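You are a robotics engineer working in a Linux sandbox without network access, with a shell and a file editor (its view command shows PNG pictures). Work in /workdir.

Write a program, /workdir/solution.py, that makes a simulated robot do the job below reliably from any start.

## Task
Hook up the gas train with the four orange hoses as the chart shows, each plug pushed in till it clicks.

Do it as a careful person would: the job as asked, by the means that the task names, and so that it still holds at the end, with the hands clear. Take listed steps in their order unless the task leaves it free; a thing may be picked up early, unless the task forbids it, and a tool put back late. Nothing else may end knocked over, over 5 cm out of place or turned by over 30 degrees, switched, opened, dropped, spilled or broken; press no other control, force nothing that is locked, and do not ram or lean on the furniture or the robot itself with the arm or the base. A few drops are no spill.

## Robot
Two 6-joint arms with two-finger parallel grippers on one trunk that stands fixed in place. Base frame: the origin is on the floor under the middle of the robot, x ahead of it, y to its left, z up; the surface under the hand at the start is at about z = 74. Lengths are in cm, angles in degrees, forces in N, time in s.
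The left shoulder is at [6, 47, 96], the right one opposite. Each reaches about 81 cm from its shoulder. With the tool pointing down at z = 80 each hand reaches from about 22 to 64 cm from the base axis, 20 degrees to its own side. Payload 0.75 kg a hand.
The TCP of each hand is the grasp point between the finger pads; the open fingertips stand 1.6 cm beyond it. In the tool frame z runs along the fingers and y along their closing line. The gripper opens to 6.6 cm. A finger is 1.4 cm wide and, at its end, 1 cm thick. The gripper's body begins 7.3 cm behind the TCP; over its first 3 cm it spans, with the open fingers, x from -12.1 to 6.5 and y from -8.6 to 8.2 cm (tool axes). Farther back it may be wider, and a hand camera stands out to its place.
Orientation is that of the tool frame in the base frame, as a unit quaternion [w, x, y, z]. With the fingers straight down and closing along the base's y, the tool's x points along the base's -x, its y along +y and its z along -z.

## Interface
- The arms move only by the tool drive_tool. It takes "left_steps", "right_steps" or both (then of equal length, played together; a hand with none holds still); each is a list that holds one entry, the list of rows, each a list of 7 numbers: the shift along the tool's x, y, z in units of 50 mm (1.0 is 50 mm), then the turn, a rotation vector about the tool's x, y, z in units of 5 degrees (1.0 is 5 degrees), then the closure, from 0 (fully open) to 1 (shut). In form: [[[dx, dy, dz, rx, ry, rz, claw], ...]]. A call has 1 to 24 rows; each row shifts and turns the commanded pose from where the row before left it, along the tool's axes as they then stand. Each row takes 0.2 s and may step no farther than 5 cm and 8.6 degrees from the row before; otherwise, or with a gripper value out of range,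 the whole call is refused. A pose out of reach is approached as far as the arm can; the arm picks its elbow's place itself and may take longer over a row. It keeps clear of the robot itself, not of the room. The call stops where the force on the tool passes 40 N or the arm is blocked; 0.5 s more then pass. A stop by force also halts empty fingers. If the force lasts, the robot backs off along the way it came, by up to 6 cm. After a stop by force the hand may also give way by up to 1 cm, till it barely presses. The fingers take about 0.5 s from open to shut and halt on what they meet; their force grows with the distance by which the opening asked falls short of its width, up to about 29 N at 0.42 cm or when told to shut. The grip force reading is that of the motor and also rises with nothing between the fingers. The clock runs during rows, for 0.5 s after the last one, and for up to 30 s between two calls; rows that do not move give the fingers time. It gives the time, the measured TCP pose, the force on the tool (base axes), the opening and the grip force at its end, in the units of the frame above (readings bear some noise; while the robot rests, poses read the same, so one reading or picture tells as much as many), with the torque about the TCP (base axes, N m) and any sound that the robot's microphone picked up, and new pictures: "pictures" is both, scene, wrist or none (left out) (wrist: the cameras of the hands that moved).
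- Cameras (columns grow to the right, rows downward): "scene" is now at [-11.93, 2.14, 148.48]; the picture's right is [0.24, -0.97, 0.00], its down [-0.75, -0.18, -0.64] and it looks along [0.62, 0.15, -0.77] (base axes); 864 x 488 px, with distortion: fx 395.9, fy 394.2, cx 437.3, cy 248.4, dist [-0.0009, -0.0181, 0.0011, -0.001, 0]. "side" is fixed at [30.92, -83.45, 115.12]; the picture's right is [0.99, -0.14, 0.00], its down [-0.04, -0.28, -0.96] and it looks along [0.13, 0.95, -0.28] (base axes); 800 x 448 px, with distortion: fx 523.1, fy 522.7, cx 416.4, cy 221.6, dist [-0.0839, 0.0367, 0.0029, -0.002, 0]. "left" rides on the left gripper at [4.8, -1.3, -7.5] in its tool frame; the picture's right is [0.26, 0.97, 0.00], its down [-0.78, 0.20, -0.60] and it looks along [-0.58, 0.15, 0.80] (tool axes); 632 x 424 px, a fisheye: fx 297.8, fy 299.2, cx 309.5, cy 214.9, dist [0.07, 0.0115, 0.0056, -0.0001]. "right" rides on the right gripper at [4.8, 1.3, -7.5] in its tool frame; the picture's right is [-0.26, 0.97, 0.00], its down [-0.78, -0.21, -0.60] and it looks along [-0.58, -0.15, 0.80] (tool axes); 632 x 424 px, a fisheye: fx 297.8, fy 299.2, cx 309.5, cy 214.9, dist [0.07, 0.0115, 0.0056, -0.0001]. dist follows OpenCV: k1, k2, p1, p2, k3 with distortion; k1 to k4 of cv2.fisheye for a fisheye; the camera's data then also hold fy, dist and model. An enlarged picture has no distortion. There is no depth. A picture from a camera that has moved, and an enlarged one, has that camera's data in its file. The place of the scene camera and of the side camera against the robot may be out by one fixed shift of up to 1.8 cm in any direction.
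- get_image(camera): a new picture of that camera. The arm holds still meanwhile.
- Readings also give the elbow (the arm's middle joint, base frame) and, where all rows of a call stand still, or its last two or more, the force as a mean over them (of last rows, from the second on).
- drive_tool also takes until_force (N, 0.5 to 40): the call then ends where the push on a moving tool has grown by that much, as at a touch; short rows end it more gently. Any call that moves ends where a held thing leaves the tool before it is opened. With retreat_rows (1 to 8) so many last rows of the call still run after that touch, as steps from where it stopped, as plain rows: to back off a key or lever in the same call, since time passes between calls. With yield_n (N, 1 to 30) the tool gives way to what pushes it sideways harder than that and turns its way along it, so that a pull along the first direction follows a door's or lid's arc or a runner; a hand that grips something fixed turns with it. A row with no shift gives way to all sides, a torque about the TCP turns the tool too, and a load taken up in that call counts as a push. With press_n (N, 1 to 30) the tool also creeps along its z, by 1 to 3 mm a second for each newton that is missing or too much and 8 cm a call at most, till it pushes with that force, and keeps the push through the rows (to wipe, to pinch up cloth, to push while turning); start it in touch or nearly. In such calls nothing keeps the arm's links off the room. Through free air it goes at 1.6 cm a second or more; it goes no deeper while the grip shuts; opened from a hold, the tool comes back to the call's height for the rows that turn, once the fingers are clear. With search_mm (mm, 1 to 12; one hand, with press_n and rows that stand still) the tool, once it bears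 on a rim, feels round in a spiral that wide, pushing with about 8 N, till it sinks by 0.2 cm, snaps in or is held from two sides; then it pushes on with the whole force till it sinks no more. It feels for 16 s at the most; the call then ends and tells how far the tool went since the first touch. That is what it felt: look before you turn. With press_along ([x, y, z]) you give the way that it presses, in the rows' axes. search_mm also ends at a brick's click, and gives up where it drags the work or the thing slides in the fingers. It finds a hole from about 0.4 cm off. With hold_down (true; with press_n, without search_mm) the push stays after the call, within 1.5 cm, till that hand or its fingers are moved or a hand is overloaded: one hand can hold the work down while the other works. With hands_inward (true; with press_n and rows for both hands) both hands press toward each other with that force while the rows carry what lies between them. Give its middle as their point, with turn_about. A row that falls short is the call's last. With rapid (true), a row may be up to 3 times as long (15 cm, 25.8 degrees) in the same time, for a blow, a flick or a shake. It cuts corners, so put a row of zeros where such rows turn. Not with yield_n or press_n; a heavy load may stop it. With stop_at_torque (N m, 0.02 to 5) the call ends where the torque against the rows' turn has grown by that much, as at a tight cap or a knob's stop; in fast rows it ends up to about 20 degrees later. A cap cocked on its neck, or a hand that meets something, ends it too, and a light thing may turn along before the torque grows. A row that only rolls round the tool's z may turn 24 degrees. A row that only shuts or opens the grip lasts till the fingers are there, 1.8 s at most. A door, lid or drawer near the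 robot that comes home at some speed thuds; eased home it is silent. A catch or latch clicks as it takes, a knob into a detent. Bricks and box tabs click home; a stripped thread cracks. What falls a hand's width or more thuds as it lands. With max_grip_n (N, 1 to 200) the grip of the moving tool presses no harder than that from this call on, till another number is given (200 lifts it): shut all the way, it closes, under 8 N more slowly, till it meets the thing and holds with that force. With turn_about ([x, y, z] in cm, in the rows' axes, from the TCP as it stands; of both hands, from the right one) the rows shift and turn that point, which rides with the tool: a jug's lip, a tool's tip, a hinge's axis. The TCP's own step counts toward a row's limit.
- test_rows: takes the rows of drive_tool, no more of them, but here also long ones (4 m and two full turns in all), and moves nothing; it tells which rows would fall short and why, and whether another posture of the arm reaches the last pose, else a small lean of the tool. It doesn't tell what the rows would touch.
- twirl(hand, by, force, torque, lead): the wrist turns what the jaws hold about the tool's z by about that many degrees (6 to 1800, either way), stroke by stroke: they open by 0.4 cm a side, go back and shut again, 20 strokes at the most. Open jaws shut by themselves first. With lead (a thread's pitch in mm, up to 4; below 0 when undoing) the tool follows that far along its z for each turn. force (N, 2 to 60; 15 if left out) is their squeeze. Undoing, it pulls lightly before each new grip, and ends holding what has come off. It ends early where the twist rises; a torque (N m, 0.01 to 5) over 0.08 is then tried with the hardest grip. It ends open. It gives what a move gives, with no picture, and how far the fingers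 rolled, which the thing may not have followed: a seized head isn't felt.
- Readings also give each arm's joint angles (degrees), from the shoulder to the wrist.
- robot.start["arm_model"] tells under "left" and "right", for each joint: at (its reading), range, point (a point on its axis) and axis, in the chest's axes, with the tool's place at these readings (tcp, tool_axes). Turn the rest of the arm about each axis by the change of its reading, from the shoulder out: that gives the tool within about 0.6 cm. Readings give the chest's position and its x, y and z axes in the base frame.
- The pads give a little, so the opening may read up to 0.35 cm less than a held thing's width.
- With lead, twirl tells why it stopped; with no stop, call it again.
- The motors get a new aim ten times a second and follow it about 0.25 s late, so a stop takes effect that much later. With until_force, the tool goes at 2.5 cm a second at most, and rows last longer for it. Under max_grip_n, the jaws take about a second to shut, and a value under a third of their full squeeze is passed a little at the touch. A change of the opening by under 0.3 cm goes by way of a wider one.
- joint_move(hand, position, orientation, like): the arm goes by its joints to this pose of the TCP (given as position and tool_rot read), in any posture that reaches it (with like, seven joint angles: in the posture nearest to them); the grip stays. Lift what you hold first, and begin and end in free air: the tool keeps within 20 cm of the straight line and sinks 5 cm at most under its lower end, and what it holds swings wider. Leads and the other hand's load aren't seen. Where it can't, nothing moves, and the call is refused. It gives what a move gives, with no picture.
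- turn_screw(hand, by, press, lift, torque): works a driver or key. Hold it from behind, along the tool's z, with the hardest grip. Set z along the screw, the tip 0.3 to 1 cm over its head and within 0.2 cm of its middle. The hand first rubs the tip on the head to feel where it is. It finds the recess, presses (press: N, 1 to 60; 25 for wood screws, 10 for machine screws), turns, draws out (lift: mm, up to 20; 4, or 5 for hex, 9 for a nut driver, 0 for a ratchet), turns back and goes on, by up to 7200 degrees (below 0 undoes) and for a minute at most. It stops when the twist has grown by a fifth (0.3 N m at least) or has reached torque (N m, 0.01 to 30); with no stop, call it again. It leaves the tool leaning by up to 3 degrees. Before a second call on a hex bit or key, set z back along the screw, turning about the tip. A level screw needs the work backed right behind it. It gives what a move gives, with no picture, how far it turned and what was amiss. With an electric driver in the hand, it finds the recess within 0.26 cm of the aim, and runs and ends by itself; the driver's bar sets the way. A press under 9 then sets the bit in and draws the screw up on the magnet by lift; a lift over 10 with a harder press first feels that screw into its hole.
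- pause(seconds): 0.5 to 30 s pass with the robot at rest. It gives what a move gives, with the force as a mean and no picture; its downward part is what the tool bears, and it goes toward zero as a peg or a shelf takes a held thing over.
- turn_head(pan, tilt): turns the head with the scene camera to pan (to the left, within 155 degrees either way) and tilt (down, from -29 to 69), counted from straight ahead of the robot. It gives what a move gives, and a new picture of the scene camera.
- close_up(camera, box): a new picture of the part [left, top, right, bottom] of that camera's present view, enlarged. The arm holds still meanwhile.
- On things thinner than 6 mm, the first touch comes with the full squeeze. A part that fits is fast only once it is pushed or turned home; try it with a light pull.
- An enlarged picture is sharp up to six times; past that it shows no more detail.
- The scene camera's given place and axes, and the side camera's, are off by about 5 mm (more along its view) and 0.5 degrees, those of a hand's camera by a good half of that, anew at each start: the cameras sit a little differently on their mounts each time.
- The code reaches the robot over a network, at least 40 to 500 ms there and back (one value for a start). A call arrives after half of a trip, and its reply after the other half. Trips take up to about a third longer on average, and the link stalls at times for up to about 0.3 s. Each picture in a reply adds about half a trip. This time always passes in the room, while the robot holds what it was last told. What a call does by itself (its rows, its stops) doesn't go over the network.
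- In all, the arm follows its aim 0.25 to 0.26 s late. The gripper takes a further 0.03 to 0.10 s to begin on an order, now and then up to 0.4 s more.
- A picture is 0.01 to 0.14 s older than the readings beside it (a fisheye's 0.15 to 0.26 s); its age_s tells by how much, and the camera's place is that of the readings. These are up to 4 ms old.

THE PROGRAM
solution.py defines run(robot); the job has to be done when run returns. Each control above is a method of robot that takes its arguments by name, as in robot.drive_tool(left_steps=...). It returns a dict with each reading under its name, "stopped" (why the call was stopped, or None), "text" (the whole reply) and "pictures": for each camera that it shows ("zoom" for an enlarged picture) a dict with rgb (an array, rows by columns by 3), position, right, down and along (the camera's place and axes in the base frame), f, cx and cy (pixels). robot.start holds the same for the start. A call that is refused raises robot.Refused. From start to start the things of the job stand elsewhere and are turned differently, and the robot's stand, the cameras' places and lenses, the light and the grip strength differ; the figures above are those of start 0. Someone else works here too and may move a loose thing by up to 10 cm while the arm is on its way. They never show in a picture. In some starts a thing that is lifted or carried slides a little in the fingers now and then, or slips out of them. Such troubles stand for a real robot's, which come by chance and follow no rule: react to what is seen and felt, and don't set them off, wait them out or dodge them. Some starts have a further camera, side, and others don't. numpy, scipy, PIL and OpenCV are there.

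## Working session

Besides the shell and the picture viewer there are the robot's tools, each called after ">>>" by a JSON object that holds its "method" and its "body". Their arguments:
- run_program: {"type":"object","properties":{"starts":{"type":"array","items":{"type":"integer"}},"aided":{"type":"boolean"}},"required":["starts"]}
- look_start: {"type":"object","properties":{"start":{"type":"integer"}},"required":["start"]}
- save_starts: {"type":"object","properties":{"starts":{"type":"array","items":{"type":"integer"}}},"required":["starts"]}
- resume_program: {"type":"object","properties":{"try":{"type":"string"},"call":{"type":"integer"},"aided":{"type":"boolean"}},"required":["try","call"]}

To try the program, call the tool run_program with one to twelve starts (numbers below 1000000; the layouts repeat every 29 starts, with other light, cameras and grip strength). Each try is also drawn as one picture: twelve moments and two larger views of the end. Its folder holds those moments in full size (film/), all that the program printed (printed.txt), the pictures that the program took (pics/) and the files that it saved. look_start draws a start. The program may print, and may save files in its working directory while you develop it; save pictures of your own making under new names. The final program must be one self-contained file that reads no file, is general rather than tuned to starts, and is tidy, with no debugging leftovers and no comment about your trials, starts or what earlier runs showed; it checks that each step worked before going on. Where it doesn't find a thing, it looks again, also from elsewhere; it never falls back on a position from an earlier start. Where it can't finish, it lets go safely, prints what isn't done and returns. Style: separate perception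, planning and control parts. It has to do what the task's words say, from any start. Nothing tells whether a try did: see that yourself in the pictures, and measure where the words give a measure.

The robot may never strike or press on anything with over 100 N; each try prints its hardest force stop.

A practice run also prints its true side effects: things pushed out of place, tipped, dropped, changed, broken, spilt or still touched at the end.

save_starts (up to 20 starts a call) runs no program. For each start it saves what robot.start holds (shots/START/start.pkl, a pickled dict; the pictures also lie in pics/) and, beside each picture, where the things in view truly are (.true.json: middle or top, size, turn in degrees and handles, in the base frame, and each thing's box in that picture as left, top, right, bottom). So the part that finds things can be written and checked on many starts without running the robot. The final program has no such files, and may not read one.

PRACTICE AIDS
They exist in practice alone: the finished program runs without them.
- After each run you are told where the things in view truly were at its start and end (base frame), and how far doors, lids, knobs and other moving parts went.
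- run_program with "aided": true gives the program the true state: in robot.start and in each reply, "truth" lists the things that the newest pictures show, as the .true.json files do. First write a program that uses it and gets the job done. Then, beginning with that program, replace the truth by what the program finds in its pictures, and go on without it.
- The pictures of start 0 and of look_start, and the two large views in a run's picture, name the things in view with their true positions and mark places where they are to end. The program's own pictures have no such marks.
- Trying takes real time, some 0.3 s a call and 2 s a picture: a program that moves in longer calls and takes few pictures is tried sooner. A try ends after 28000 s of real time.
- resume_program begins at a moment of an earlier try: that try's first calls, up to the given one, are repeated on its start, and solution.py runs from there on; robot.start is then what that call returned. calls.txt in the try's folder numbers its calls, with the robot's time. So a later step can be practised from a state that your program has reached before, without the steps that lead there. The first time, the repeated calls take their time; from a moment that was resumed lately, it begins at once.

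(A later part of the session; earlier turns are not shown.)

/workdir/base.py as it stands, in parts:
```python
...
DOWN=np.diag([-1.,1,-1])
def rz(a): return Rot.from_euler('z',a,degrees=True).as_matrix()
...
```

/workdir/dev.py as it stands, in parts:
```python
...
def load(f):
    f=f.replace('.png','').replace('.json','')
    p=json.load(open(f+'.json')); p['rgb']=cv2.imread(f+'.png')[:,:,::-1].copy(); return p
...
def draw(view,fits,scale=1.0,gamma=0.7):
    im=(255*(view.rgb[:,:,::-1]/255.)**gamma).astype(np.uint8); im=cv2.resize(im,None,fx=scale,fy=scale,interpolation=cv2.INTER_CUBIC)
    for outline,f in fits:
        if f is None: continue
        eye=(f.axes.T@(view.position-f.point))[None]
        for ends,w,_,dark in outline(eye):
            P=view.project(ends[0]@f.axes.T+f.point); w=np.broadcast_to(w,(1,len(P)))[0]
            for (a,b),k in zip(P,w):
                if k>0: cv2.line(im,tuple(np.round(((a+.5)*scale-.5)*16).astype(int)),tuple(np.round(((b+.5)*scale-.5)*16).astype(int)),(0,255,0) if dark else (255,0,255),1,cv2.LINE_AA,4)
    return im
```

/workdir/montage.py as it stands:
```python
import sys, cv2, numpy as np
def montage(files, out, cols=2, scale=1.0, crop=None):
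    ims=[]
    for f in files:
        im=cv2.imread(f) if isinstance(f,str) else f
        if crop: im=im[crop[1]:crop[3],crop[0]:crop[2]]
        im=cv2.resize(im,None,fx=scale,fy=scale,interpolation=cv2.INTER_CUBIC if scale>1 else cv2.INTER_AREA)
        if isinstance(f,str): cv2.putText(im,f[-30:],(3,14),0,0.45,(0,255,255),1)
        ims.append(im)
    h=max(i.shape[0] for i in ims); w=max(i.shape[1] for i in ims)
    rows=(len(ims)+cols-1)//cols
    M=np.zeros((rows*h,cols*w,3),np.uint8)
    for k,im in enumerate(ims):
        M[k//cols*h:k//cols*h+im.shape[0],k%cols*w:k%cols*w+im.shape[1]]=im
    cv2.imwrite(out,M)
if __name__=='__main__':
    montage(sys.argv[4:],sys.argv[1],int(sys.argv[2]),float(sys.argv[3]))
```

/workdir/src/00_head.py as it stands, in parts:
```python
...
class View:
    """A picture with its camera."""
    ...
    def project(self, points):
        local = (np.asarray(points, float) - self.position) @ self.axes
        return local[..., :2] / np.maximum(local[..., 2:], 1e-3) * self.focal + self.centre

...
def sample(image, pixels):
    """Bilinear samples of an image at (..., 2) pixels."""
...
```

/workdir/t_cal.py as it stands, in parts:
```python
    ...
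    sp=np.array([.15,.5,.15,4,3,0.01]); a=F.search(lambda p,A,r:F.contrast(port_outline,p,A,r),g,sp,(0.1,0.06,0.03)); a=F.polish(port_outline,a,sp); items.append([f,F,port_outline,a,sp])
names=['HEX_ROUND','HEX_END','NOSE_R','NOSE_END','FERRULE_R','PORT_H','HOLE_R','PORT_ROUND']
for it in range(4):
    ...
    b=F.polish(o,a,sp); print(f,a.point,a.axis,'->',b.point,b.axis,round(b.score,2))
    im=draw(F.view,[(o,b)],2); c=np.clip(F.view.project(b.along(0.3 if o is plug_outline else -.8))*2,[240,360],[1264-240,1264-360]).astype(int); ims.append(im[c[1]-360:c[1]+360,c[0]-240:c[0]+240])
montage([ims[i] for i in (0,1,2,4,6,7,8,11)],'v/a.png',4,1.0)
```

```bash
cd /workdir; rm -f v/a.png; python3 - <<'E'
from dev import *
from base import rz,DOWN
ims=[]
for f,hh,ax,p in zip(sorted(glob.glob('runs/022_start0/pics/*zoom.png')),(82,-8),(1,0),([36.07,-37.83,97.98],[36.03,-37.88,97.95])):
    v=View(load(f)); R=rz(hh)@DOWN
    a=np.arange(-13,13,1/34); b=np.arange(-25,3,1/34)
    G=np.array(p)+a[None,:,None]*R[:,ax]+b[:,None,None]*R[:,2]
    im=(255*(sample(v.rgb,v.project(G))[:,:,::-1]/255.)**0.55).astype(np.uint8).copy()
    for k in range(-12,13,2): cv2.line(im,(int((k+13)*34),0),(int((k+13)*34),im.shape[0]),(0,255,255) if k else (0,0,255),1); cv2.putText(im,str(k),(int((k+13)*34)+2,14),0,.5,(0,255,255))
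    for k in range(-24,3,2): cv2.line(im,(0,int((k+25)*34)),(im.shape[1],int((k+25)*34)),(0,255,255) if k else (0,0,255),1); cv2.putText(im,str(k),(2,int((k+25)*34)-2),0,.5,(0,255,255))
    ims.append(im)
montage(ims,'v/a.png',2,1.0)
E
```

```text
(no output)
```

View /workdir/v/a.png

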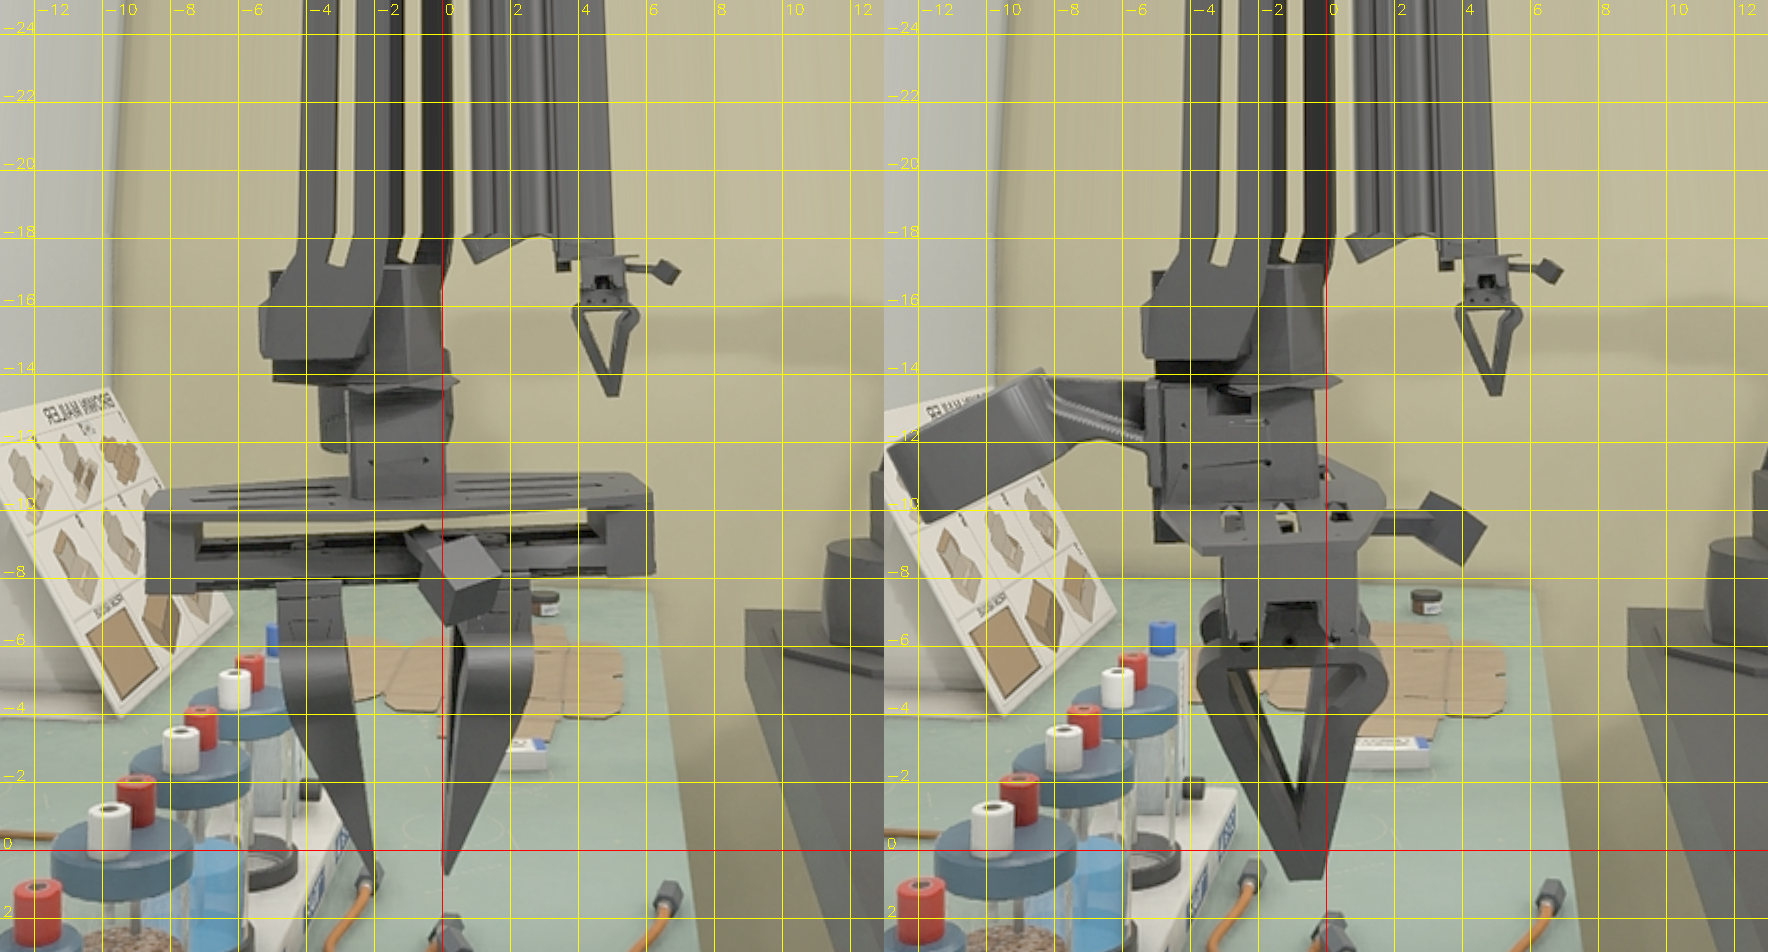

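```bash
cd /workdir; python3 - <<'E'
s=open('dev.py').read()
s=s.replace("for ends,w,_,dark in outline(eye):","for ends,w,_,rnd,dark in outline(eye):")
open('dev.py','w').write(s)
s=open('t_cal.py').read()
s=s.replace("names=['HEX_ROUND','HEX_END',","dev.HEX_ROUND=0.12\nnames=['HEX_ROUND',")
s=s.replace("    meas=[","    meas=[")
s=s.replace("im=draw(F.view,[(o,b)],2)","im=draw(F.view,[(o,b)],2)")
open('t_cal.py','w').write(s)
E
rm -f v/a.png; time python3 t_cal.py
```

```text
{'HEX_ROUND': 0.113, 'NOSE_R': 0.314, 'NOSE_END': 2.441, 'FERRULE_R': 0.424, 'PORT_H': 1.987, 'HOLE_R': 0.392, 'PORT_ROUND': 0.101} 177.2470411484137
{'HEX_ROUND': 0.125, 'NOSE_R': 0.316, 'NOSE_END': 2.442, 'FERRULE_R': 0.423, 'PORT_H': 1.987, 'HOLE_R': 0.393, 'PORT_ROUND': 0.104} 173.80935338359905
{'HEX_ROUND': 0.141, 'NOSE_R': 0.316, 'NOSE_END': 2.428, 'FERRULE_R': 0.421, 'PORT_H': 1.992, 'HOLE_R': 0.392, 'PORT_ROUND': 0.107} 102.09395989971112
{'HEX_ROUND': 0.144, 'NOSE_R': 0.317, 'NOSE_END': 2.424, 'FERRULE_R': 0.421, 'PORT_H': 1.991, 'HOLE_R': 0.392, 'PORT_ROUND': 0.106} 99.59456434256911
005_start6/pics/004_zoom [ 36.26 -26.19  75.34] [ 0.06 -1.   -0.01] -> [ 36.25 -26.17  75.38] [ 0.06 -1.   -0.01] 0.46
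005_start6/pics/012_zoom [ 36.15 -26.16  75.31] [ 0.07 -1.    0.02] -> [ 36.14 -26.16  75.34] [ 0.08 -1.    0.02] 0.29
005_start6/pics/019_zoom [38.86 -9.29 95.65] [-0.04 -0.1  -0.99] -> [38.86 -9.29 95.66] [-0.04 -0.1  -0.99] 0.56
008_start6/pics/034_zoom [ 52.08 -12.66  94.55] [-0.07  0.   -1.  ] -> [ 52.09 -12.66  94.55] [-0.06  0.   -1.  ] 0.43
009_start6/pics/044_zoom [ 52.04 -12.73  92.89] [-0.07  0.   -1.  ] -> [ 52.03 -12.73  92.89] [-0.06  0.   -1.  ] 0.4
013_start6/pics/069_zoom [ 52.23 -12.63  90.99] [ 0.15  0.01 -0.99] -> [ 52.29 -12.63  90.97] [ 0.14  0.   -0.99] 0.29
014_start6/pics/082_zoom [ 52.71 -12.54  91.09] [-0.03 -0.06 -1.  ] -> [ 52.74 -12.52  91.08] [-0.04 -0.06 -1.  ] 0.43
008_start6/pics/034_zoom [ 52.22 -12.77  89.95] [0.03 0.04 1.  ] -> [ 52.23 -12.77  89.95] [0.03 0.04 1.  ] 0.65
009_start6/pics/044_zoom [ 52.23 -12.7   89.84] [0.03 0.04 1.  ] -> [ 52.22 -12.7   89.85] [0.03 0.04 1.  ] 0.69
008_start6/pics/037_zoom [ 52.23 -12.75  89.9 ] [0.03 0.04 1.  ] -> [ 52.23 -12.75  89.9 ] [0.03 0.04 1.  ] 0.66
013_start6/pics/057_zoom [ 52.18 -12.66  89.86] [0.04 0.04 1.  ] -> [ 52.18 -12.66  89.86] [0.04 0.04 1.  ] 0.63
013_start6/pics/069_zoom [ 52.32 -12.66  89.61] [0.01 0.04 1.  ] -> [ 52.31 -12.66  89.61] [0.02 0.04 1.  ] 0.47
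real	1m12.020s
user	1m12.510s
sys	0m1.163s
```

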